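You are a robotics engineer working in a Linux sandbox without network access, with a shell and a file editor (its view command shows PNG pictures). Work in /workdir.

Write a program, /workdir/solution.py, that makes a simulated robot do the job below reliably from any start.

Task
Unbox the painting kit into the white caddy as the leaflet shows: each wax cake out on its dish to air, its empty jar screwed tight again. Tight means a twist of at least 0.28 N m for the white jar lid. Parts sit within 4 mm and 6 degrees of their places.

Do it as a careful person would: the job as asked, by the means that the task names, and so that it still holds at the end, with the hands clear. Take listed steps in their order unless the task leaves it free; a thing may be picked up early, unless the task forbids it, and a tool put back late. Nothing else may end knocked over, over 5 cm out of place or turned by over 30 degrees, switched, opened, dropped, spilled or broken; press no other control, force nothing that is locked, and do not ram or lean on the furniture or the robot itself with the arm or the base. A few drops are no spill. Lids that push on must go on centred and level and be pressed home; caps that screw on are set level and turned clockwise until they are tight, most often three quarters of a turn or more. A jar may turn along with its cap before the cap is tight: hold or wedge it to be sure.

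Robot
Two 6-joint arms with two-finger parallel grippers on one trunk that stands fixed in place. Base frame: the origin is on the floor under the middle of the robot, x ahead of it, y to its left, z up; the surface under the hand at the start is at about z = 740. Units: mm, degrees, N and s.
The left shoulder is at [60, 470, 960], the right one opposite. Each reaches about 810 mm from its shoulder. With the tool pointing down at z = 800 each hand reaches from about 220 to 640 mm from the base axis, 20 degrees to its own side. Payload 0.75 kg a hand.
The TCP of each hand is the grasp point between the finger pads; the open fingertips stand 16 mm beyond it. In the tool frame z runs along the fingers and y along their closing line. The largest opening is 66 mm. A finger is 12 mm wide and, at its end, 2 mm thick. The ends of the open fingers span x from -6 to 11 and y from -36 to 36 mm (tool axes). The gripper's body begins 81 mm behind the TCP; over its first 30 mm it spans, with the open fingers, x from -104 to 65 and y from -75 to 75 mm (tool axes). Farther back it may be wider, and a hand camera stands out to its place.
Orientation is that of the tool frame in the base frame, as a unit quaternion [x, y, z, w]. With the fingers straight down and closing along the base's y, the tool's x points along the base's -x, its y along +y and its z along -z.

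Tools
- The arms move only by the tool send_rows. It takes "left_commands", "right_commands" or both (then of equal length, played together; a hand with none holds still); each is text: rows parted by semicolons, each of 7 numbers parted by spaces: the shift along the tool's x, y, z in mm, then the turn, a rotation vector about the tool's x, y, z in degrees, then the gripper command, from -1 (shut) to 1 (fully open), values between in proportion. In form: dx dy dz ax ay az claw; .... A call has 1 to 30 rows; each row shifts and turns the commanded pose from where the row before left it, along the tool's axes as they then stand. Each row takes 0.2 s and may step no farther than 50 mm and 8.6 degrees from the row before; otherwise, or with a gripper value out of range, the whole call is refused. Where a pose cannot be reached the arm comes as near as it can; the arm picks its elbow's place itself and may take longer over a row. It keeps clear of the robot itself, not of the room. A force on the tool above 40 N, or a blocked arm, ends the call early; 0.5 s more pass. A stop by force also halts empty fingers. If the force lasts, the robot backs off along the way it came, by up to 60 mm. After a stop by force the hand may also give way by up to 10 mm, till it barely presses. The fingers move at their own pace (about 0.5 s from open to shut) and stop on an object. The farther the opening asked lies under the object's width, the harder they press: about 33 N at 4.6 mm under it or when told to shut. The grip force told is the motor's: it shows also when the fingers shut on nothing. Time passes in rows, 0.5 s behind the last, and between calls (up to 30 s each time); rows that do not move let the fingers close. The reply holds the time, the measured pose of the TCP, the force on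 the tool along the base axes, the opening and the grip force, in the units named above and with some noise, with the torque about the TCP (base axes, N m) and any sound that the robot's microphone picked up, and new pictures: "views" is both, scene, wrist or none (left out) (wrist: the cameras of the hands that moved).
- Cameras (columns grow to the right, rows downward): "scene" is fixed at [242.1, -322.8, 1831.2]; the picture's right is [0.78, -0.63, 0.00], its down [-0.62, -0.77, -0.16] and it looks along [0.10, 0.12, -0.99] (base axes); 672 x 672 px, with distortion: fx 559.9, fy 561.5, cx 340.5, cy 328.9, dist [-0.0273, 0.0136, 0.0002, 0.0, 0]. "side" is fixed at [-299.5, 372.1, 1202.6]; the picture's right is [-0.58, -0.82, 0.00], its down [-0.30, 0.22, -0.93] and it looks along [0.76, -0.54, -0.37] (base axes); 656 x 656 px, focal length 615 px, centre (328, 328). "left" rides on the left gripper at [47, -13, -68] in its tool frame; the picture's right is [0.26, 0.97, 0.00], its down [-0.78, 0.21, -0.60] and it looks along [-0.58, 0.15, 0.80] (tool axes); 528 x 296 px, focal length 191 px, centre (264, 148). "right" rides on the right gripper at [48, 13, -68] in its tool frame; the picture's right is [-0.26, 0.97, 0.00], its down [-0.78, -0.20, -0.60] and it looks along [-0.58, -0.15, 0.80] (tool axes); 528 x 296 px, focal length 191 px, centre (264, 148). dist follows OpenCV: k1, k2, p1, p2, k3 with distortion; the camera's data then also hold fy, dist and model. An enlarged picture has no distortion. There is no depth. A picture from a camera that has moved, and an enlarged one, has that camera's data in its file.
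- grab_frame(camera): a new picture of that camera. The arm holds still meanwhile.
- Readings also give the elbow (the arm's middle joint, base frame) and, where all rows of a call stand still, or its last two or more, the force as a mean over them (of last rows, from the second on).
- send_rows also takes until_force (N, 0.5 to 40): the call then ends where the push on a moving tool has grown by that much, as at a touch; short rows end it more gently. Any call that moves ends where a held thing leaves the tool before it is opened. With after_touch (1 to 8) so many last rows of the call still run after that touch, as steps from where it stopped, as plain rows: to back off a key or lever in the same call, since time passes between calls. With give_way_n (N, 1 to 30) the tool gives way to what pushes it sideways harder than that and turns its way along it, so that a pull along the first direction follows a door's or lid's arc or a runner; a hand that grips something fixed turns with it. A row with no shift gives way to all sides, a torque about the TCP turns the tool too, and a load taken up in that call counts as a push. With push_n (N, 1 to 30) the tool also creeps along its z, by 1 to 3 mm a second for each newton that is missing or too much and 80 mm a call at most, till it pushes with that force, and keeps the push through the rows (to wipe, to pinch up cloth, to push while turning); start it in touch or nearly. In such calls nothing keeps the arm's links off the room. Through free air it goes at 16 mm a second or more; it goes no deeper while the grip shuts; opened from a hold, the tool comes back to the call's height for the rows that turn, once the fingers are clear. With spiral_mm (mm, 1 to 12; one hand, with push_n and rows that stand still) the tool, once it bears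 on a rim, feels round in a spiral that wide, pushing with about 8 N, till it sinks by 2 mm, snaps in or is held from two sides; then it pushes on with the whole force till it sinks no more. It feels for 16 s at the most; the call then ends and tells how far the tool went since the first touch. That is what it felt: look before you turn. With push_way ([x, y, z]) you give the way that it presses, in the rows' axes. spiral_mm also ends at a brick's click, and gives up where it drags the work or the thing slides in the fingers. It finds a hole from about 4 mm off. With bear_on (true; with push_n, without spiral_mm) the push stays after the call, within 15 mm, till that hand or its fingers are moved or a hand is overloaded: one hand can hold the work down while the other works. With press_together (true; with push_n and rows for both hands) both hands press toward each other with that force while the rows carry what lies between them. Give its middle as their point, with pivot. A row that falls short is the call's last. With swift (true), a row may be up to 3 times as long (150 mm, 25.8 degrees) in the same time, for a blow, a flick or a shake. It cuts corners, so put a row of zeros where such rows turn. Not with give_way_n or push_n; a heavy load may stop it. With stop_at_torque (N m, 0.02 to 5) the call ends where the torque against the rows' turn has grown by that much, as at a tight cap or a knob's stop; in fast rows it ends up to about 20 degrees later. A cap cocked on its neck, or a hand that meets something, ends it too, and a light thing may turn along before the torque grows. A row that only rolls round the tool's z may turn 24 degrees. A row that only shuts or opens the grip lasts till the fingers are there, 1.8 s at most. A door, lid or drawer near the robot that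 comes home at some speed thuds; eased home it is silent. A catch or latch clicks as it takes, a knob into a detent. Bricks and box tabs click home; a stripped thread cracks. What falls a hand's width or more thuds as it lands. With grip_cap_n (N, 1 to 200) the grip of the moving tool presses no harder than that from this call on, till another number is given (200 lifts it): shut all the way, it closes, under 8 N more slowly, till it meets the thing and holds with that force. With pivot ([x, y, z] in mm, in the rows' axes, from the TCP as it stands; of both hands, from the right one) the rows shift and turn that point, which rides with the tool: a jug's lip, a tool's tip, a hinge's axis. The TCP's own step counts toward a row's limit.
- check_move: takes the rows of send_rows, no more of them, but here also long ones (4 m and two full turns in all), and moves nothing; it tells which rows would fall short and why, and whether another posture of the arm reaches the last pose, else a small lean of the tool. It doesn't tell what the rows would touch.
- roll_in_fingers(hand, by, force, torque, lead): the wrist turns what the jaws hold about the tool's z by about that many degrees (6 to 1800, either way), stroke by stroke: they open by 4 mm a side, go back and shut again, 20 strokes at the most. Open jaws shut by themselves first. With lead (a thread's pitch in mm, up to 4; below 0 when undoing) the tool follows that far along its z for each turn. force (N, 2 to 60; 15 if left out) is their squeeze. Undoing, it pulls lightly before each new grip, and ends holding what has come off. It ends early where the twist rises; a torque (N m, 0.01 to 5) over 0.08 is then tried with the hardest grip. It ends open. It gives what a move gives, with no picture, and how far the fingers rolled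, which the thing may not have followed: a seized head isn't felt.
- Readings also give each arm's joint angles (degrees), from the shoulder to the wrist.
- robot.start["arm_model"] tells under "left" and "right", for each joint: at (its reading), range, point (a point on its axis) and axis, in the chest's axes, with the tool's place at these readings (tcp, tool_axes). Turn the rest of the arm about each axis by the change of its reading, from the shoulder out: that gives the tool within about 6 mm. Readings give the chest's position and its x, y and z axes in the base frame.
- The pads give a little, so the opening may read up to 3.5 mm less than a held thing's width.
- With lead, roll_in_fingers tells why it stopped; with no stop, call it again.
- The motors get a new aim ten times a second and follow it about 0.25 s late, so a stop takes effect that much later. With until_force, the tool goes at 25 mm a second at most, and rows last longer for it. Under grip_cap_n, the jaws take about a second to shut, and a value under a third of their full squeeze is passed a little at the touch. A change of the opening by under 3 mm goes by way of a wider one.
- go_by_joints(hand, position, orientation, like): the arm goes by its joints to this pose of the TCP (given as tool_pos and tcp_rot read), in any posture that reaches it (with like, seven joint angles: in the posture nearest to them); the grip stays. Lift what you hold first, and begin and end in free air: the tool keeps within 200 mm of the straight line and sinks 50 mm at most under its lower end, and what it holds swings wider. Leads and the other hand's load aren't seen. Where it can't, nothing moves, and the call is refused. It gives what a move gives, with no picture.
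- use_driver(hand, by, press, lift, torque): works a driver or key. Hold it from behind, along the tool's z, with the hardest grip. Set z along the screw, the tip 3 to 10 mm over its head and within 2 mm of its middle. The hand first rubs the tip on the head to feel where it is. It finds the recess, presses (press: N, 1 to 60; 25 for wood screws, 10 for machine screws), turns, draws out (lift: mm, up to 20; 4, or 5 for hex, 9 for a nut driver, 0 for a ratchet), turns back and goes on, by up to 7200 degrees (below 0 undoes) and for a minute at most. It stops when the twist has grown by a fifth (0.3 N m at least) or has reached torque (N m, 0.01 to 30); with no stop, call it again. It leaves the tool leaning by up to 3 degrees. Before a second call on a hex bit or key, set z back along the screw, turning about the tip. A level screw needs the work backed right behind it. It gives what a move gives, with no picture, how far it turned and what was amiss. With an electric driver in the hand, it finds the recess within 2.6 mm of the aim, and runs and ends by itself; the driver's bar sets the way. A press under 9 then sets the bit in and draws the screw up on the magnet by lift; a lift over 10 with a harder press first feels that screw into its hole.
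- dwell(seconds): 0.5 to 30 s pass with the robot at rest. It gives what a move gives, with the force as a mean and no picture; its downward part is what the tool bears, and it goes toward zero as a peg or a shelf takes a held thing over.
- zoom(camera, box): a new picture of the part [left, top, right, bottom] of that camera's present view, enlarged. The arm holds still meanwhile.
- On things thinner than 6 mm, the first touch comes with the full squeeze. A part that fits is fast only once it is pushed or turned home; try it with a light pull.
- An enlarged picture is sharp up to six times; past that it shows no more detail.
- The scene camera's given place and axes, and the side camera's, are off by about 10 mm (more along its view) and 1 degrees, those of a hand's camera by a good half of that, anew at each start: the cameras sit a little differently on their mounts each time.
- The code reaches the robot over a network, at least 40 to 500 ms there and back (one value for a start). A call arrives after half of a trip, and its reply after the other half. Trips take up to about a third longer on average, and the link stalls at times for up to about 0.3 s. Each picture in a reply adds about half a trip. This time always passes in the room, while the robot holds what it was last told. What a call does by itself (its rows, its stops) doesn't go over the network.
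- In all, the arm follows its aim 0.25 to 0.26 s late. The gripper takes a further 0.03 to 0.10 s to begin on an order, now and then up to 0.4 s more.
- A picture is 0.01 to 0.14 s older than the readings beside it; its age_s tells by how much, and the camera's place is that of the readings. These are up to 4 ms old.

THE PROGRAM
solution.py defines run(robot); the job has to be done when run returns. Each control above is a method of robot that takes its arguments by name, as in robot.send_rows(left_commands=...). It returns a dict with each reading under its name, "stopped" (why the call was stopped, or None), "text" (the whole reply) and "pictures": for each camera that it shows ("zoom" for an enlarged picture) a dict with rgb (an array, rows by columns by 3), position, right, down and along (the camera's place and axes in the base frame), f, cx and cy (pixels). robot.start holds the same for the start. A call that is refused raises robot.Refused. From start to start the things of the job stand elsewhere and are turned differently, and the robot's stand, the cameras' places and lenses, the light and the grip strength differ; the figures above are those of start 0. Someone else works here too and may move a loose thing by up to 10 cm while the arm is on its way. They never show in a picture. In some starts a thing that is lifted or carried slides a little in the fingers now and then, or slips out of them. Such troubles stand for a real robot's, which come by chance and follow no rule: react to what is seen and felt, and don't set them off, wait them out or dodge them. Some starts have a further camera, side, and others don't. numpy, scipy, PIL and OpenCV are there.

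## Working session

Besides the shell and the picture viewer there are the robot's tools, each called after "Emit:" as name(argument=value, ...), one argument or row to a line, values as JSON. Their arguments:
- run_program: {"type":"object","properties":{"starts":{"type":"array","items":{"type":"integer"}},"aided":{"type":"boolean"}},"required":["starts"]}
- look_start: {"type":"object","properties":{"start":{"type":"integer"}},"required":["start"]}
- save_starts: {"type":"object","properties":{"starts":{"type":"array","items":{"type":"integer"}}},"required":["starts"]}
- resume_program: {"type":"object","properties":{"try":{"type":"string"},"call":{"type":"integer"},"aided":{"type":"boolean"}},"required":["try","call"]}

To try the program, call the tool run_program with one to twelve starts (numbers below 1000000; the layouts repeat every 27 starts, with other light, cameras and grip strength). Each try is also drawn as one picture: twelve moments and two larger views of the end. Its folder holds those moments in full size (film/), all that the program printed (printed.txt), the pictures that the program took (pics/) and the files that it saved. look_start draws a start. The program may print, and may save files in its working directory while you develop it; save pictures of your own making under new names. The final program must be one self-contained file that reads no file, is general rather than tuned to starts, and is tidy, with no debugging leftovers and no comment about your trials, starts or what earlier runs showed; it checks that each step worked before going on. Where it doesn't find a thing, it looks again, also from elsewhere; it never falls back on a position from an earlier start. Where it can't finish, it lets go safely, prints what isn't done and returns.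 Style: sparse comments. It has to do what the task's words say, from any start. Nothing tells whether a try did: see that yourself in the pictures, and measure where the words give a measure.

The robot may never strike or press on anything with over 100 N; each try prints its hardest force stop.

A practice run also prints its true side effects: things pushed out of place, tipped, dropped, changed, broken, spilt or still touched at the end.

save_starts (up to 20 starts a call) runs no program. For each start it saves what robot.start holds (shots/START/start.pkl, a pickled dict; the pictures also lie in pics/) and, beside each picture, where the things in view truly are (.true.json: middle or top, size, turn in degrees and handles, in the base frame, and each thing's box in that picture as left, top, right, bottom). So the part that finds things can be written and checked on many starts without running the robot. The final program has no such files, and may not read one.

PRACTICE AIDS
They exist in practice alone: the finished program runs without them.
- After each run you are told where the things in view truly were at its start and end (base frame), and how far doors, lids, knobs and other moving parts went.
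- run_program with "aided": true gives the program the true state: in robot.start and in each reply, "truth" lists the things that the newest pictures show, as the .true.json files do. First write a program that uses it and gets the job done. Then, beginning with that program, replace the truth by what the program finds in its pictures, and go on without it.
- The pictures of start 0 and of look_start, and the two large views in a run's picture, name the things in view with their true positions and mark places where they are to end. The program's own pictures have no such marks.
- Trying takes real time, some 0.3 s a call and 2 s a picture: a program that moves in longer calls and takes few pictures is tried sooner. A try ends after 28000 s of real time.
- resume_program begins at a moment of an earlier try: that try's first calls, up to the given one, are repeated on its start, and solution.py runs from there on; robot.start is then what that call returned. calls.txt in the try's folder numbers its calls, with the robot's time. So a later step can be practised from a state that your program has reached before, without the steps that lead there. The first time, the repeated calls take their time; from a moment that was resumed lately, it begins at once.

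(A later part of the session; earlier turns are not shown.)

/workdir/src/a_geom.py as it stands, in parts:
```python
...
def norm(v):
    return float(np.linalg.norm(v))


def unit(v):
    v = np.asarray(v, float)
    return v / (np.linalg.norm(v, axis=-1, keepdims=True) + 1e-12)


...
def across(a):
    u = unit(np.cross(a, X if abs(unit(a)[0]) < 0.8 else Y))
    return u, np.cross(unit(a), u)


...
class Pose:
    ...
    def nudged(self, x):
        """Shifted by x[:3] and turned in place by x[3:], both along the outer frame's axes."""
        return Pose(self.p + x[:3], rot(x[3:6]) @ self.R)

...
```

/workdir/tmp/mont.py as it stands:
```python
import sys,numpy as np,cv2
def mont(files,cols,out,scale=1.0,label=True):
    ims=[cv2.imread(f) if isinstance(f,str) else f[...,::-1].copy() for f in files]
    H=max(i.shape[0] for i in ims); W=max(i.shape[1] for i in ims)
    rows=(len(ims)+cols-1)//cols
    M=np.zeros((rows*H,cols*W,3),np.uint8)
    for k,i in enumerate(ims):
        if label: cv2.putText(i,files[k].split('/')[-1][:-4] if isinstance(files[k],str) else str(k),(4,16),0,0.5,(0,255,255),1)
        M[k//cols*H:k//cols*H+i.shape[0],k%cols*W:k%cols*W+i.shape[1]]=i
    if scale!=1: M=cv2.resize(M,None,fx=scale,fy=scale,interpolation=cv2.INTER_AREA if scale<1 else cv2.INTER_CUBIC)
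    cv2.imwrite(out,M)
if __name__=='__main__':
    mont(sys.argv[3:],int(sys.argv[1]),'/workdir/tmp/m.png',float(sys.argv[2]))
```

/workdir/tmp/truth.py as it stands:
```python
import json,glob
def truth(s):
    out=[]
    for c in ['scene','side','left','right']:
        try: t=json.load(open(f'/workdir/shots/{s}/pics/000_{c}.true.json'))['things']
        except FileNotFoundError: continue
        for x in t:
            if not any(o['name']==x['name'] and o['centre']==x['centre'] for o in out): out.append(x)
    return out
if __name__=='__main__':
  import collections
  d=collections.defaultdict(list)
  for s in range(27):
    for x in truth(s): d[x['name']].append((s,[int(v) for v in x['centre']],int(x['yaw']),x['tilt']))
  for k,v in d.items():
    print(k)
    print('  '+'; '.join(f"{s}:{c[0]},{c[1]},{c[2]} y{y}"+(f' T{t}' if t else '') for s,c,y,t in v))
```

```bash
cd /workdir; cat > src/b_edges.py <<'E'


# ---------------------------------------------------------------- pictures and edge fitting

WHITE = vec(225, 225, 220)
WOOD = vec(190, 155, 100)
CREAM = vec(215, 200, 175)
PURPLE = vec(85, 58, 110)
LILAC = vec(175, 135, 195)
BLACK = vec(35, 35, 35)
SHADE = vec(140, 140, 135)
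RING = {"pink": vec(240, 140, 185), "blue": vec(65, 105, 205)}
PLASTIC = {"pink": vec(235, 115, 165), "blue": vec(35, 85, 200)}
WAX = {"pink": vec(240, 110, 115), "blue": vec(70, 140, 215)}


class View:
    """A picture without distortion; pose takes camera axes (right, down, along) to the base frame."""

    def __init__(self, pic):
        rgb = np.ascontiguousarray(pic["rgb"])
        self.f, self.c = float(pic["f"]), vec(pic["cx"] - 0.5, pic["cy"] - 0.5)
        if pic.get("dist") is not None:
            K = np.array([[self.f, 0, self.c[0]], [0, pic.get("fy", self.f), self.c[1]], [0, 0, 1]])
            square = K.copy()
            square[1, 1] = self.f
            rgb = cv2.undistort(rgb, K, np.asarray(pic["dist"], float), None, square)
        self.img = rgb.astype(np.float32)
        self.size = vec(rgb.shape[1], rgb.shape[0])
        u, _, vt = np.linalg.svd(np.stack([pic["right"], pic["down"], pic["along"]], 1))
        self.told = Pose(pic["position"], u @ vt)
        self.pose = self.told
        self.hidden = None

    def project(self, points, pose=None):
        pose = pose or self.pose
        d = (np.asarray(points, float) - pose.p) @ pose.R
        return d[..., :2] / np.maximum(d[..., 2:], 1e-3) * self.f + self.c

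    def ray(self, uv):
        d = (np.asarray(uv, float) - self.c) / self.f
        return unit(np.concatenate([d, np.ones(d.shape[:-1] + (1,))], -1) @ self.pose.R.T)

    def at_height(self, uv, z):
        d = self.ray(uv)
        return self.pose.p + d * ((z - self.pose.p[2]) / np.minimum(d[..., 2:], -1e-3))

    def inside(self, uv, margin=3):
        return ((uv > margin) & (uv < self.size - 1 - margin)).all(-1)

    def sample(self, uv, img=None):
        uv = np.clip(np.asarray(uv), -1e4, 1e4).astype(np.float32)
        grid = uv if uv.ndim == 3 else uv.reshape(-1, 1, 2)
        out = cv2.remap(self.img if img is None else img, grid, None, cv2.INTER_LINEAR, borderMode=cv2.BORDER_REPLICATE)
        return out if uv.ndim == 3 else out[:, 0]

    def scale(self, point):
        """Pixels per millimetre at a point."""
        return self.f / max((np.asarray(point) - self.pose.p) @ self.pose.R[:, 2], 1.0)


class Edges:
    """Points on edges, with tangent t, outward direction n and the step in log colour along n."""

    def __init__(self, p, t, n, step, tag=0):
        self.p = np.asarray(p, float).reshape(-1, 3)
        self.t, self.n, self.step = (np.broadcast_to(a, self.p.shape).astype(float) for a in (t, n, step))
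        self.tag = np.broadcast_to(tag, len(self.p)).copy()

    def __len__(self):
        return len(self.p)

    def __getitem__(self, k):
        return Edges(self.p[k], self.t[k], self.n[k], self.step[k], self.tag[k])

    def __add__(self, other):
        return join([self, other])

    def moved(self, pose):
        return Edges(pose(self.p), self.t @ pose.R.T, self.n @ pose.R.T, self.step, self.tag)


def join(parts):
    return Edges(*(np.concatenate([getattr(e, k) for e in parts]) for k in ("p", "t", "n", "step", "tag")))


def contrast(inner, outer):
    """Colour step across an edge; with no outer colour, any step will do."""
    return np.zeros(3) if outer is None else np.log((outer + 10) / (inner + 10))


def circle(centre, radius, inner, outer, count=32, tag=0, axis=Z):
    u, v = across(axis)
    a = np.arange(count)[:, None] * 2 * np.pi / count
    n = np.cos(a) * u + np.sin(a) * v
    return Edges(np.asarray(centre) + radius * n, np.cross(unit(axis), n), n, contrast(inner, outer), tag)


def segment(a, b, out, inner, outer, count, tag=0):
    a, b = np.asarray(a, float), np.asarray(b, float)
    s = (np.arange(count)[:, None] + 1.0) / (count + 1)
    return Edges(a + s * (b - a), unit(b - a), out, contrast(inner, outer), tag)


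def rectangle(centre, hx, hy, inner, outer, gap=5.0, tag=0, trim=0.0):
    parts = []
    for out, along, reach, half in ((X, Y, hx, hy), (-X, Y, hx, hy), (Y, X, hy, hx), (-Y, X, hy, hx)):
        mid, half = np.asarray(centre) + out * reach, half - trim
        parts.append(segment(mid - along * half, mid + along * half, out, inner, outer, max(3, int(2 * half / gap)), tag))
    return join(parts)


def image_normals(view, e, pose=None):
    uv = view.project(e.p, pose)
    t = unit(view.project(e.p + 0.2 * e.t, pose) - uv)
    n = np.stack([t[:, 1], -t[:, 0]], 1)
    n *= np.where(((view.project(e.p + 0.2 * e.n, pose) - uv) * n).sum(1) < 0, -1, 1)[:, None]
    return uv, t, n


def match_edges(view, e, reach, pose=None):
    """For each model edge point, the best edge across it: image point, normal, weight, and whether it is in view."""
    uv, t, n = image_normals(view, e, pose)
    s = np.arange(-np.ceil(reach) - 3, np.ceil(reach) + 3.01, 0.5)
    line = uv[:, None] + s[None, :, None] * n[:, None]
    profile = sum(view.sample(line + k * t[:, None]) for k in (-1, 0, 1)) / 3
    level = np.log(profile + 10)
    step = level[:, 6:] - level[:, :-6]
    want = unit(e.step)[:, None]
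    along = (step * want).sum(2)
    rest = step - along[..., None] * want
    stray = np.linalg.norm(rest - 0.6 * rest.mean(2, keepdims=True), axis=2)
    size = np.linalg.norm(e.step, axis=1)[:, None]
    sharp = np.linalg.norm(profile[:, 5:-1] - profile[:, 1:-5], axis=2)
    free = np.linalg.norm(step, axis=2)
    score = np.where(size > 0, np.minimum(along, 1.3 * size) - 0.7 * stray, np.minimum(free, 0.5))
    peak = np.zeros_like(sharp, bool)
    peak[:, 1:-1] = (sharp[:, 1:-1] >= sharp[:, :-2]) & (sharp[:, 1:-1] > sharp[:, 2:])
    s = s[3:-3]
    peak &= np.abs(s) <= reach + 0.5
    if view.hidden is not None:
        peak &= view.sample(line[:, 3:-3], view.hidden) < 0.5
    rated = np.where(peak, score * (1 - 0.5 * (s / (reach + 1)) ** 2), -1)
    k, rows = np.clip(rated.argmax(1), 1, len(s) - 2), np.arange(len(e))
    a, b, c = sharp[rows, k - 1], sharp[rows, k], sharp[rows, k + 1]
    offset = s[k] + 0.5 * np.clip(0.5 * (a - c) / np.minimum(a - 2 * b + c, -1e-6), -1, 1)
    seen = view.inside(uv, 4)
    if view.hidden is not None:
        seen &= view.sample(uv, view.hidden) < 0.5
    weight = np.clip(score[rows, k] / np.maximum(0.4 * size[:, 0], 0.12), 0, 1) * (rated[rows, k] > 0.05) * seen
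    return uv + offset[:, None] * n, n, weight, seen


class Fit:
    """Result of fit_edges: parameters, their covariance, and the share of the edges in view that were found."""

    def __init__(self, x, info, found, seen, tags, misses):
        self.x, self.info, self.cov = x, info, np.linalg.inv(info)
        self.found, self.seen, self.tags, self.misses = found, seen, tags, misses
        self.count = int(found.sum())
        self.share = self.count / max(seen.sum(), 1)

    def share_of(self, *tags):
        mine = np.isin(self.tags, tags) & self.seen
        return (self.found & mine).sum() / max(mine.sum(), 1)


def fit_edges(scene, x, spread, reaches=(6, 4, 2.5, 2), prior=None, noise=1.2):
    """Adjusts x till the edges lie on those of the pictures; scene(x) lists (view, edges, camera pose, in sight)."""
    x = np.array(x, float)
    centre = x.copy() if prior is None else np.asarray(prior, float)
    spread = np.asarray(spread, float)
    pull = np.diag(spread ** -2.0) if spread.ndim == 1 else np.linalg.inv(spread)

    def points(x):
        return np.concatenate([v.project(e.p, pose) for v, e, pose, _ in scene(x)])

    for reach in reaches:
        now = scene(x)
        found = [match_edges(v, e, reach, pose) for v, e, pose, _ in now]
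        target, n, weight, seen = (np.concatenate(a) for a in zip(*found))
        sight = np.concatenate([np.broadcast_to(s, len(e)) for _, e, _, s in now])
        weight, seen, uv = weight * sight, seen & sight, points(x)
        J = np.stack([((points(x + 0.02 * d) - uv) * n).sum(1) / 0.02 for d in np.eye(len(x))], 1)
        gap = ((target - uv) * n).sum(1)
        dx = np.zeros(len(x))
        for width in np.geomspace(reach, max(0.2 * reach, 0.6), 6):
            w = weight / (1 + ((gap - J @ dx) / width) ** 2) ** 2 / noise ** 2
            info = J.T @ (J * w[:, None]) + pull
            dx = np.linalg.solve(info, J.T @ (w * gap) + pull @ (centre - x))
        x = x + dx
    misses = gap - J @ dx
    return Fit(x, info, (weight > 0.3) & (np.abs(misses) < 1.2), seen, np.concatenate([e.tag for _, e, _, _ in now]), misses)


def behind_box(points, eye, low, high):
    d = eye - points
    d = np.where(np.abs(d) < 1e-9, 1e-9, d)
    a, b = (low - points) / d, (high - points) / d
    near, far = np.minimum(a, b).max(1), np.maximum(a, b).min(1)
    return (far > np.maximum(near, 0)) & (near < 1)
E
cat > tmp/lib.py <<'E'
import glob,pickle
src=''.join(open(f).read() for f in sorted(glob.glob('/workdir/src/[a-y]_*.py')))
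exec(compile(src,'/workdir/tmp/all.py','exec'),globals())
open('/workdir/tmp/all.py','w').write(src)
import sys; sys.path.insert(0,'/workdir/tmp')
from mont import mont
np.set_printoptions(suppress=True,linewidth=200,precision=2)
def draw(v,e,pose=None,ok=None,k=1,im=None):
    if im is None:
        im=np.clip(v.img,0,255).astype(np.uint8); im=cv2.resize(im,None,fx=k,fy=k,interpolation=cv2.INTER_CUBIC)
    uv=(v.project(e.p if hasattr(e,'p') else e,pose)+0.5)*k-0.5
    for i,u in enumerate(uv):
        if np.abs(u).max()<5000: cv2.circle(im,tuple(int(round(a*16)) for a in u),14,(0,255,0) if ok is None or ok[i] else (255,0,0),-1,cv2.LINE_AA,4)
    return im
E
cat > tmp/geo2.py <<'E'
from lib import *
names=dict(zd=764.7,dx=-61,dy=36,wy=105,rx=65.4,ty=105,py=52,dro=21.5,dri=17.8,dr=17,tro=18,tri=14.3,tr=13.5,pro=11.5,pri=7.8,pr=7,wr=20,trx=-1,tryy=62.5,thx=25.3,thy=45.3,shx=3.5,shy=6,railx=45.5,hx=90,zr=801,sx=65.4,zring=0.1)
def model(g):
    E=[]
    for s,c in((1,'pink'),(-1,'blue')):
        for x,y,z,ro,ri,r in((g['dx'],g['dy'],g['zd'],g['dro'],g['dri'],g['dr']),(g['rx'],g['ty'],g['zr'],g['tro'],g['tri'],g['tr']),(g['rx'],g['py'],g['zr'],g['pro'],g['pri'],g['pr'])):
            E+=[circle([x,s*y,z+g['zring']],ro,RING[c],WHITE,40,1),circle([x,s*y,z+g['zring']],ri,WHITE,RING[c],40,2),circle([x,s*y,z],r,SHADE,WHITE,40,3)]
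        E+=[circle([g['dx'],s*g['wy'],g['zd']],g['wr'],SHADE,WHITE,40,4),rectangle([g['trx'],s*g['tryy'],g['zd']],g['thx'],g['thy'],SHADE,WHITE,4,5,trim=0) if 0 else rect([g['trx'],s*g['tryy'],g['zd']],g['thx'],g['thy'],SHADE,WHITE,5)]
        E+=[segment([-g['hx'],s*135,g['zd']],[g['railx']-20,s*135,g['zd']],s*Y,WHITE,None,20,6),segment([g['railx'],s*135,g['zr']],[g['hx'],s*135,g['zr']],s*Y,WHITE,None,10,7)]
    E+=[segment([-g['hx'],-135,g['zd']],[-g['hx'],135,g['zd']],-X,WHITE,None,40,6),segment([g['hx'],-135,g['zr']],[g['hx'],135,g['zr']],X,WHITE,None,40,7),segment([g['railx'],-135,g['zr']],[g['railx'],135,g['zr']],-X,WHITE,None,40,8)]
    E+=[rect([g['sx'],0,g['zr']],g['shx'],g['shy'],BLACK,WHITE,9)]
    return join(E)
def rect(c,hx,hy,a,b,tag):
    c=np.array(c); return join([segment(c+o*r-l*h,c+o*r+l*h,o,a,b,10,tag) for o,l,r,h in((X,Y,hx,hy),(-X,Y,hx,hy),(Y,X,hy,hx),(-Y,X,hy,hx))])
runs=[('004_start4',[470,-105,0]),('006_start2',[420,-55,0]),('006_start6',[520,-55,0])]
V=[]
g0=dict(names); E0=model(g0)
x0=[]
for run,C in runs:
    L=pickle.load(open(f'/workdir/runs/{run}/log.pkl','rb')); C=np.array(C,float)
    vs=[View(l['r']['pictures']['zoom']) for l in L if l['tag'] in('caddy','c1','c2')]
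    v=vs[0]; lab=v.img; 
    # coarse: ring blobs
    cen=[]
    for c,s in(('pink',1),('blue',-1)):
        m=(lab[...,2]>lab[...,0]*1.5)&(lab[...,2]>90) if c=='blue' else (lab[...,0]>lab[...,1]*1.3)&(lab[...,2]>lab[...,1]*1.05)&(lab[...,0]>120)
        n,l,st,ce=cv2.connectedComponentsWithStats(m.astype(np.uint8))
        ce=[ce[i] for i in range(1,n) if st[i,4]>200 and st[i,4]<0.6*st[i,2]*st[i,3]]
        for P in([-61,s*36,764.7],[65.4,s*105,801],[65.4,s*52,801]):
            u=v.project(C+P); cen.append((C+P,min(ce,key=lambda a:norm(a-u))))
    o=least_squares(lambda x:np.r_[np.concatenate([v.project(P,v.told.nudged(x))-u for P,u in cen]),x[:3]/10,x[3:]],np.zeros(6),loss='soft_l1'); 
    f=fit_edges(lambda x:[(v,E0.moved(Pose(C)),v.told.nudged(x),True) for v in vs],o.x,[20]*3+[2]*3,(4,3,2)); print(run,f.x,f.share)
    V.append((vs,C)); x0+=list(f.x)
keys=list(names)
def scene(x):
    E=model(dict(zip(keys,x[18:])))
    return [(v,E.moved(Pose(C)),v.told.nudged(x[6*i:6*i+6]),True) for i,(vs,C) in enumerate(V) for v in vs]
f=fit_edges(scene,x0+list(names.values()),([20]*3+[2]*3)*3+[0.01 if k in('zr',) else 2 for k in keys],(2.5,2,2,1.5,1.5))
print(f.x[:18].reshape(3,6)); print({k:round(float(a),2) for k,a in zip(keys,f.x[18:])}); print([round(f.share_of(t),2) for t in range(1,10)],f.misses[f.found].std())
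sc=scene(f.x); n=len(sc[0][1])
mont([draw(sc[i][0],sc[i][1],sc[i][2],f.found[i*n:i*n+n]) for i in(4,8)],2,'/workdir/tmp/m.png')
E
cd tmp; python3 geo2.py
```

```text
004_start4 [ 1.88 -3.31 -9.66 -0.1  -0.17  0.6 ] 0.9312945119396733
006_start2 [-6.06  5.43  2.56  0.64 -1.09  0.99] 0.963952502120441
006_start6 [  5.21   5.54 -10.55  -1.28  -0.16  -0.15] 0.9637305699481865
[[ -2.75  -1.92  -9.11  -0.18  -0.42   0.62]
 [ -5.03  11.19  -1.29   0.28  -1.08   0.9 ]
 [  8.12  -5.57 -15.89  -0.81  -0.1   -0.01]]
{'zd': 764.95, 'dx': -60.99, 'dy': 36.0, 'wy': 104.98, 'rx': 65.0, 'ty': 104.98, 'py': 51.99, 'dro': 21.28, 'dri': 17.88, 'dr': 16.97, 'tro': 17.69, 'tri': 14.3, 'tr': 13.34, 'pro': 11.21, 'pri': 7.81, 'pr': 6.82, 'wr': 19.83, 'trx': -0.99, 'tryy': 61.99, 'thx': 25.2, 'thy': 45.21, 'shx': 3.25, 'shy': 5.75, 'railx': 44.99, 'hx': 90.01, 'zr': 801.0, 'sx': 64.99, 'zring': 0.31}
[np.float64(1.0), np.float64(1.0), np.float64(0.96), np.float64(1.0), np.float64(0.95), np.float64(1.0), np.float64(1.0), np.float64(1.0), np.float64(1.0)] 0.1340248626712432
```

View /workdir/tmp/m.png

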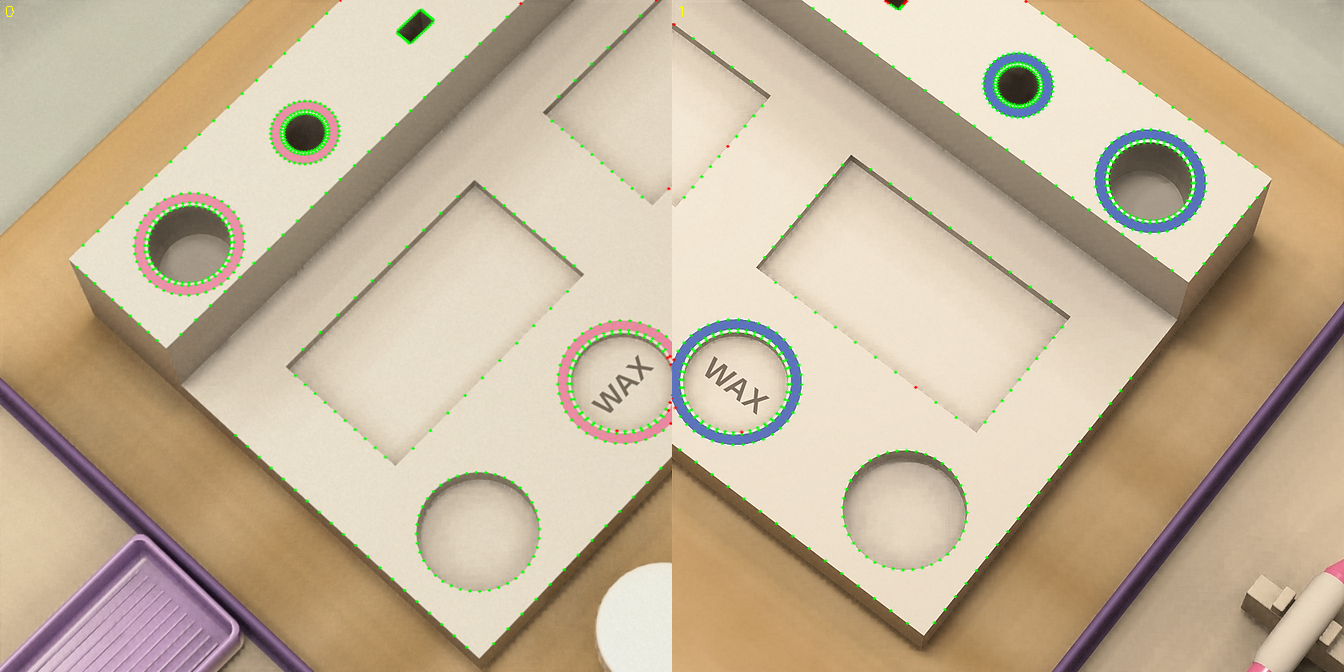

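```bash
cd /workdir/tmp; python3 - <<'E'
from lib import *
L=pickle.load(open('/workdir/runs/006_start2/log.pkl','rb'))
ims=[l['r']['pictures']['zoom']['rgb'] for l in L if l['tag']=='fing']
ims=[(255*(i/255.)**0.6).astype(np.uint8) for i in ims]
P=[l['r']['pictures'] for l in L if l['tag']=='pose']
ims+=[list(P[i].values())[0]['rgb'] for i in (0,2,7,28,30,33)]
mont(ims,3,'m.png',1.2)
E
```

```text
(no output)
```

View /workdir/tmp/m.png

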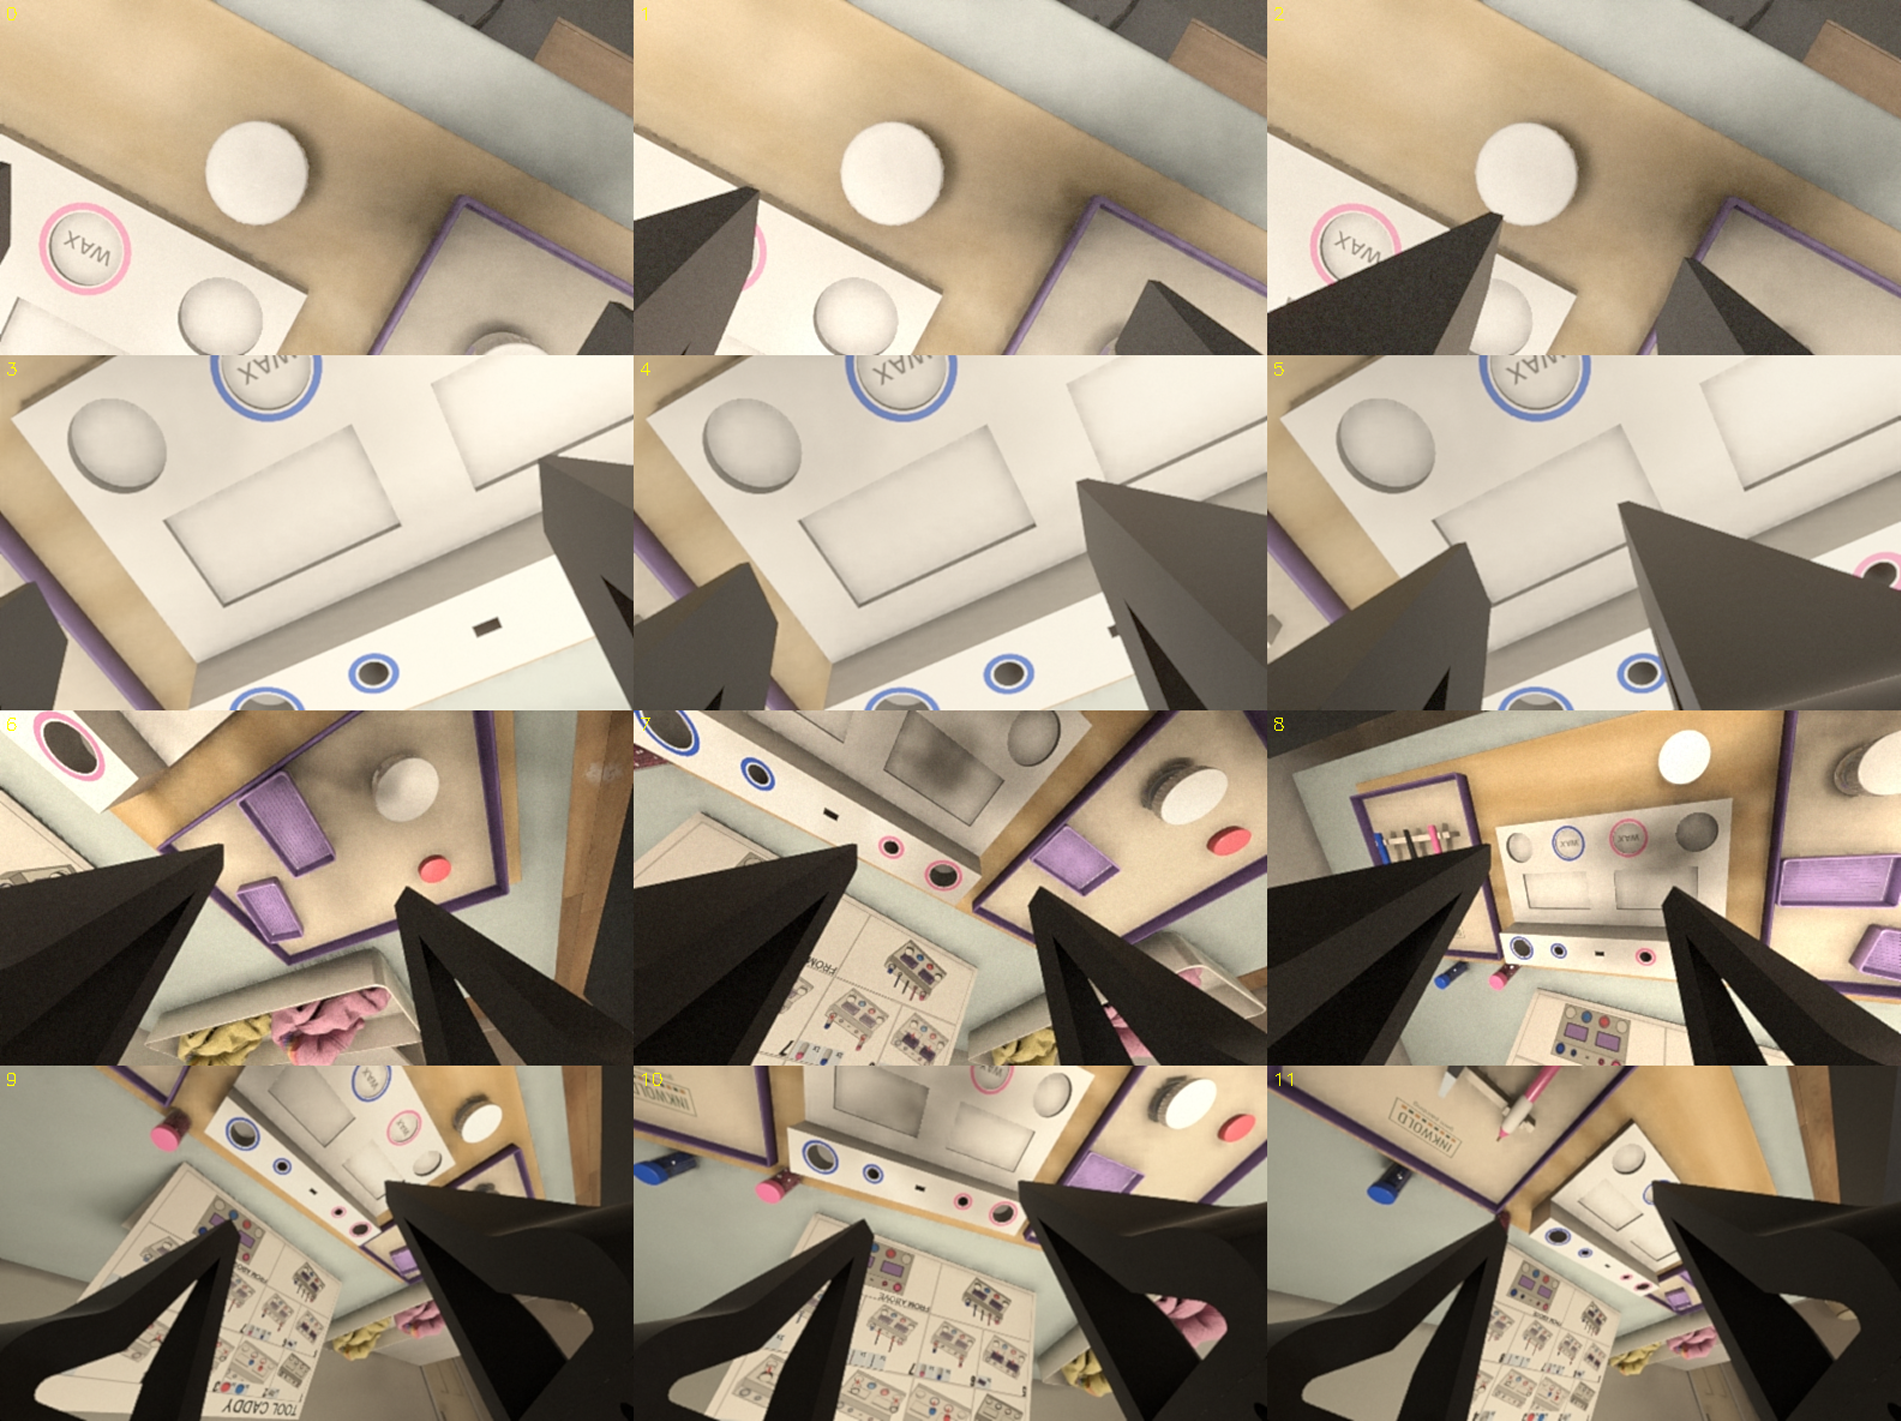

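```bash
cd /workdir/tmp; cat > geo3.py <<'E'
from lib import *
exec(open('geo2.py').read().split("runs=")[0])
g1={'zd': 765, 'dx': -61, 'dy': 36.0, 'wy': 105, 'rx': 65.0, 'ty': 105, 'py': 52, 'dro': 21.28, 'dri': 17.88, 'dr': 16.97, 'tro': 17.69, 'tri': 14.3, 'tr': 13.34, 'pro': 11.21, 'pri': 7.81, 'pr': 6.82, 'wr': 19.83, 'trx': -1, 'tryy': 62, 'thx': 25.2, 'thy': 45.21, 'shx': 3.25, 'shy': 5.75, 'railx': 45, 'hx': 90, 'zr': 801.0, 'sx': 65, 'zring': 0.3}
E0=model(g1)
par=dict(cx=-25,cy=282,hx=138,hy=108,w=4,r=1.5,zl=769,zr=777,zi=753,zo=749,bx=160,by=400,bz=749,dw=8,dd=3,dt=4,dtube=30,hxo=138,hyo=108)
def rims(g,eye):
    E=[]
    for s,top in((1,g['zl']),(-1,g['zr'])):
        c=vec(g['cx'],s*g['cy'],0)
        for o,t,reach,half in((X,Y,g['hx'],g['hy']),(-X,Y,g['hx'],g['hy']),(Y,X,g['hy'],g['hx']),(-Y,X,g['hy'],g['hx'])):
            for m,face,z0,col,tag in((o,c+o*reach,g['zo'],WOOD,10),(-o,c+o*(reach-g['w']),g['zi'],CREAM,11)):
                if (eye-face)@m>0: p=face+Z*z0
                else:
                    p=face-m*g['r']+Z*(top-g['r']); k=unit(np.cross(t,eye-p)); p=p+g['r']*k*np.sign(k@m); tag+=2
                E.append(segment(p-t*(half-20),p+t*(half-20),m,PURPLE,col,25,tag))
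    for o,t,reach,half in((X,Y,g['bx'],g['by']),(-X,Y,g['bx'],g['by']),(Y,X,g['by'],g['bx']),(-Y,X,g['by'],g['bx'])):
        p=vec(g['cx'],0,g['bz'])+o*reach
        if (eye-p)@o<0: E.append(segment(p-t*half,p+t*half,o,WOOD,vec(175,190,185),40,14))
    return join(E)
def floors(g):
    E=[]
    for s in(1,-1):
        E+=[circle([-61,s*105,765-g['dw']],19.85,WHITE,SHADE,60,15),circle([-61,s*36,765-g['dd']],17,WHITE,SHADE,60,16),rect([-1,s*62,765-g['dt']],25.2,45.2,WHITE,SHADE,17),circle([65,s*105,801-g['dtube']],13.35,SHADE,BLACK*2,60,18)]
    return join(E)
runs=[('004_start4',[470,-105,0]),('006_start2',[420,-55,0]),('006_start6',[520,-55,0])]
x0=[-2.75,-1.92,-9.11,-0.18,-0.42,0.62,-5.03,11.19,-1.29,0.28,-1.08,0.9,8.12,-5.57,-15.89,-0.81,-0.1,-0.01]
V=[]
for run,C in runs:
    L=pickle.load(open(f'/workdir/runs/{run}/log.pkl','rb'))
    V.append(([View(l['r']['pictures']['zoom']) for l in L if l['tag'] in('caddy','c1','c2','boxl','boxr')],np.array(C,float)))
keys=list(par)
def scene(x):
    g=dict(zip(keys,x[18:])); out=[]
    for i,(vs,C) in enumerate(V):
        eye=vs[0].told.p-C; F=floors(g); F=F[((eye-F.p)*F.n).sum(1)<-150]  if 0 else F[((eye-F0.p)*F0.n).sum(1)<-150]
        E=(E0+rims(g,eye)+F).moved(Pose(C))
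        out+=[(v,E,v.told.nudged(x[6*i:6*i+6]),True) for v in vs]
    return out
F0=floors(par)
f=fit_edges(scene,x0+list(par.values()),([20]*3+[2]*3)*3+[5]*len(keys),(8,6,4,3,2,2,1.5,1.5))
print(f.x[:18].reshape(3,6)); print({k:round(float(a),2) for k,a in zip(keys,f.x[18:])}); print([(t,round(float(f.share_of(t)),2),round(float(f.misses[f.found&(f.tags==t)].mean()),2)) for t in range(1,19)],f.misses[f.found].std())
pickle.dump(f.x,open('geo3.pkl','wb'))
sc=scene(f.x); st=np.cumsum([0]+[len(s[1]) for s in sc])
mont([draw(sc[i][0],sc[i][1],sc[i][2],f.found[st[i]:st[i+1]]) for i in(6,12,8)],3,'/workdir/tmp/m.png')
E
python3 geo3.py
```

```text
[[ -2.58  -2.14  -9.09  -0.17  -0.41   0.62]
 [ -4.84  10.55  -0.77   0.32  -1.06   0.91]
 [  7.86  -6.75 -16.45  -0.76  -0.12   0.  ]]
{'cx': -25.03, 'cy': 282.37, 'hx': 139.36, 'hy': 109.05, 'w': 5.17, 'r': 11.42, 'zl': 774.27, 'zr': 773.95, 'zi': 750.79, 'zo': 752.43, 'bx': 161.75, 'by': 400.88, 'bz': 743.68, 'dw': 8.04, 'dd': 4.17, 'dt': 4.95, 'dtube': 24.98, 'hxo': 138.0, 'hyo': 108.0}
[(1, 1.0, -0.0), (2, 0.99, 0.07), (3, 0.95, -0.04), (4, 1.0, -0.01), (5, 0.96, -0.0), (6, 1.0, 0.06), (7, 1.0, 0.03), (8, 1.0, 0.03), (9, 1.0, -0.02), (10, 0.55, -0.06), (11, 0.83, 0.08), (12, 0.89, 0.05), (13, 0.93, -0.1), (14, 0.72, 0.05), (15, 0.96, -0.04), (16, 0.98, -0.08), (17, 1.0, 0.0), (18, 0.89, -0.03)] 0.1804305452294802
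```

View /workdir/tmp/m.png

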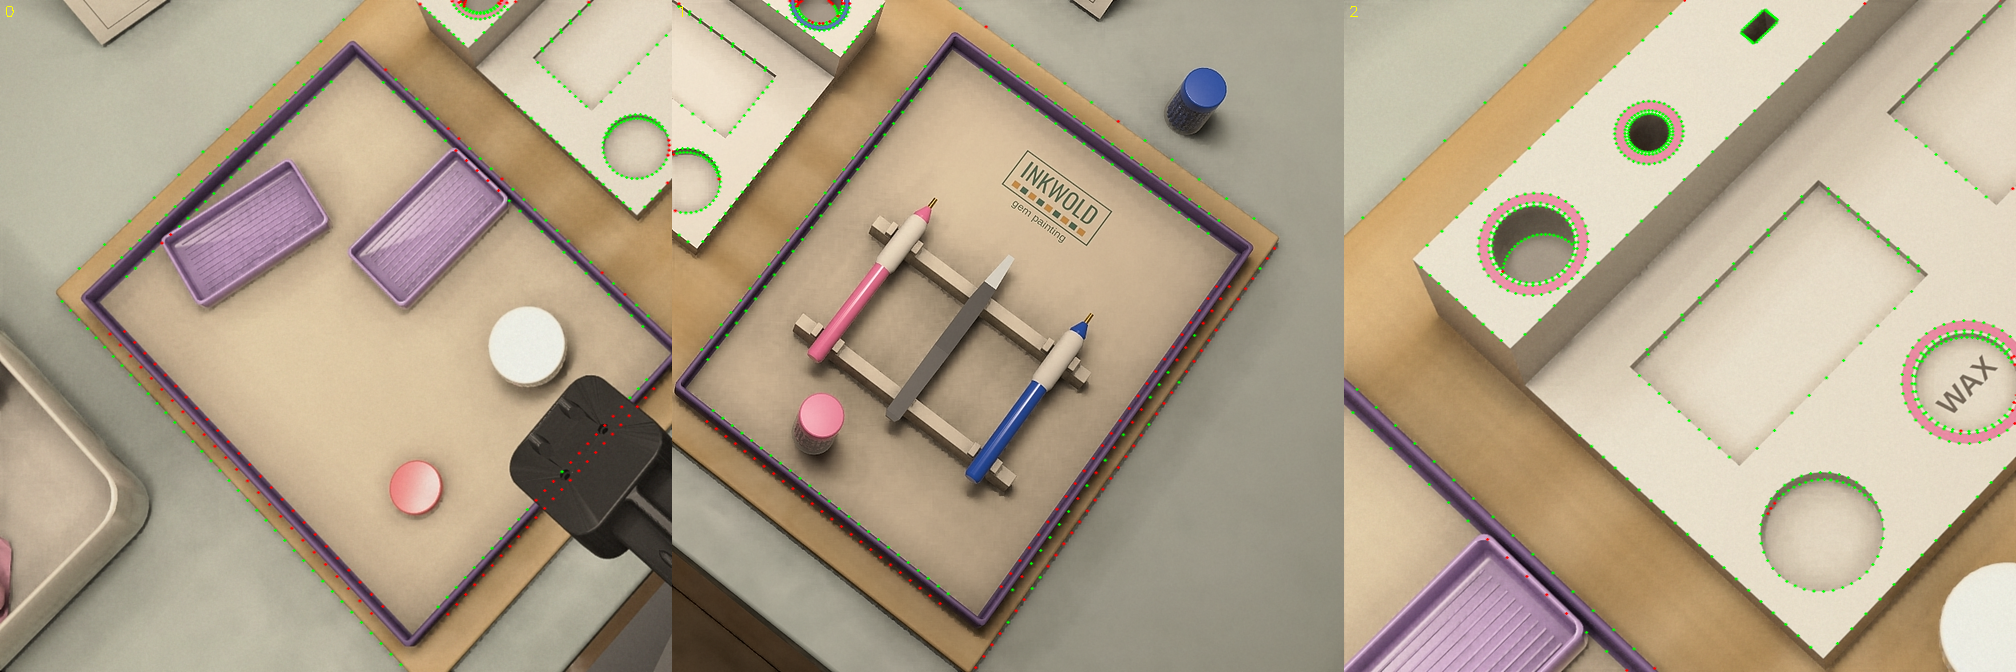

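```bash
cd /workdir/tmp; python3 -c "
from truth import truth
print([x for x in truth(3) if 'upturned' in x['name']])"
sed -i "s/(\[20\]\*3+\[2\]\*3)\*3+\[5\]\*len(keys),(8,6,4,3,2,2,1.5,1.5))/([20]*3+[2]*3)*3+[dict(w=1,r=1,zi=.5,zo=.5,hx=.3,hy=.3).get(k,0.02) for k in keys],(3,2,2,1.5,1.5))/; s/dd=3,dt=4,dtube=30/dd=4,dt=5,dtube=25/" geo3.py; python3 geo3.py; python3 - <<'E'
from lib import *
L=pickle.load(open('/workdir/runs/006_start2/log.pkl','rb'))
P=[l['r']['pictures'] for l in L if l['tag']=='pose']
a=cv2.imread('m.png')[...,::-1]
mont([cv2.resize(a[20:200,260:480],None,fx=3,fy=3,interpolation=cv2.INTER_CUBIC),cv2.resize(a[470:650,860:1080],None,fx=3,fy=3,interpolation=cv2.INTER_CUBIC)],2,'m.png')
E
```

```text
[{'name': 'upturned carton top', 'centre': [395.0, -337.0, 763.0], 'size': [216.0, 276.0, 29.0], 'yaw': -90.0, 'tilt': 0, 'foot_top_z': [749.0, 778.0], 'box': [338, 375, 565, 587]}]
[[ -2.46  -1.97  -9.07  -0.18  -0.41   0.62]
 [ -4.83  10.83  -0.96   0.3   -1.06   0.91]
 [  8.09  -6.13 -16.11  -0.78  -0.11  -0.  ]]
{'cx': -25.0, 'cy': 282.0, 'hx': 137.95, 'hy': 107.93, 'w': 4.77, 'r': 0.49, 'zl': 769.0, 'zr': 777.0, 'zi': 753.12, 'zo': 750.26, 'bx': 159.99, 'by': 400.0, 'bz': 749.0, 'dw': 8.0, 'dd': 4.01, 'dt': 5.0, 'dtube': 25.0, 'hxo': 138.0, 'hyo': 108.0}
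[(1, 1.0, -0.0), (2, 0.99, 0.07), (3, 0.95, -0.04), (4, 1.0, -0.01), (5, 0.96, 0.0), (6, 1.0, 0.06), (7, 1.0, 0.03), (8, 1.0, 0.02), (9, 1.0, -0.02), (10, 0.92, -0.02), (11, 0.95, -0.01), (12, 0.55, 0.1), (13, 0.07, -1.06), (14, 0.48, -0.46), (15, 0.96, -0.05), (16, 0.99, -0.19), (17, 1.0, 0.04), (18, 0.89, -0.02)] 0.19504438468617502
```

View /workdir/tmp/m.png

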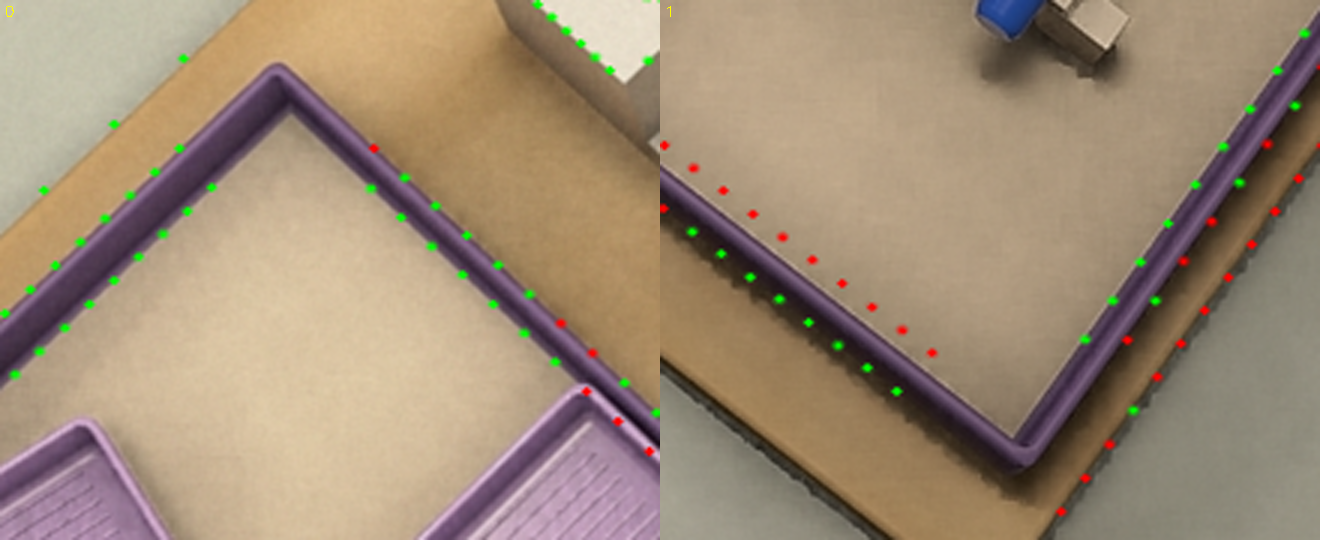

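```bash
cd /workdir/tmp; sed -i "s/zr=777/zr=769/; s/dict(w=1,r=1,/dict(zr=1,zl=1,bx=1,by=1,bz=1,w=1,r=1,/" geo3.py; python3 geo3.py
```

```text
[[ -2.47  -2.04  -9.09  -0.18  -0.41   0.62]
 [ -5.14  10.79  -1.04   0.3   -1.08   0.91]
 [  8.58  -6.51 -16.11  -0.77  -0.09   0.  ]]
{'cx': -25.01, 'cy': 281.99, 'hx': 138.06, 'hy': 108.14, 'w': 3.32, 'r': 1.4, 'zl': 769.31, 'zr': 769.03, 'zi': 750.05, 'zo': 750.8, 'bx': 159.89, 'by': 400.08, 'bz': 748.1, 'dw': 8.0, 'dd': 4.01, 'dt': 5.0, 'dtube': 25.0, 'hxo': 138.0, 'hyo': 108.0}
[(1, 1.0, -0.0), (2, 0.99, 0.07), (3, 0.95, -0.04), (4, 1.0, -0.01), (5, 0.96, -0.0), (6, 1.0, 0.06), (7, 1.0, 0.03), (8, 1.0, 0.03), (9, 1.0, -0.02), (10, 0.93, -0.08), (11, 0.75, 0.16), (12, 0.93, 0.11), (13, 0.85, -0.12), (14, 0.54, 0.03), (15, 0.96, -0.05), (16, 0.98, -0.18), (17, 1.0, 0.04), (18, 0.89, -0.02)] 0.17383559516818675
```

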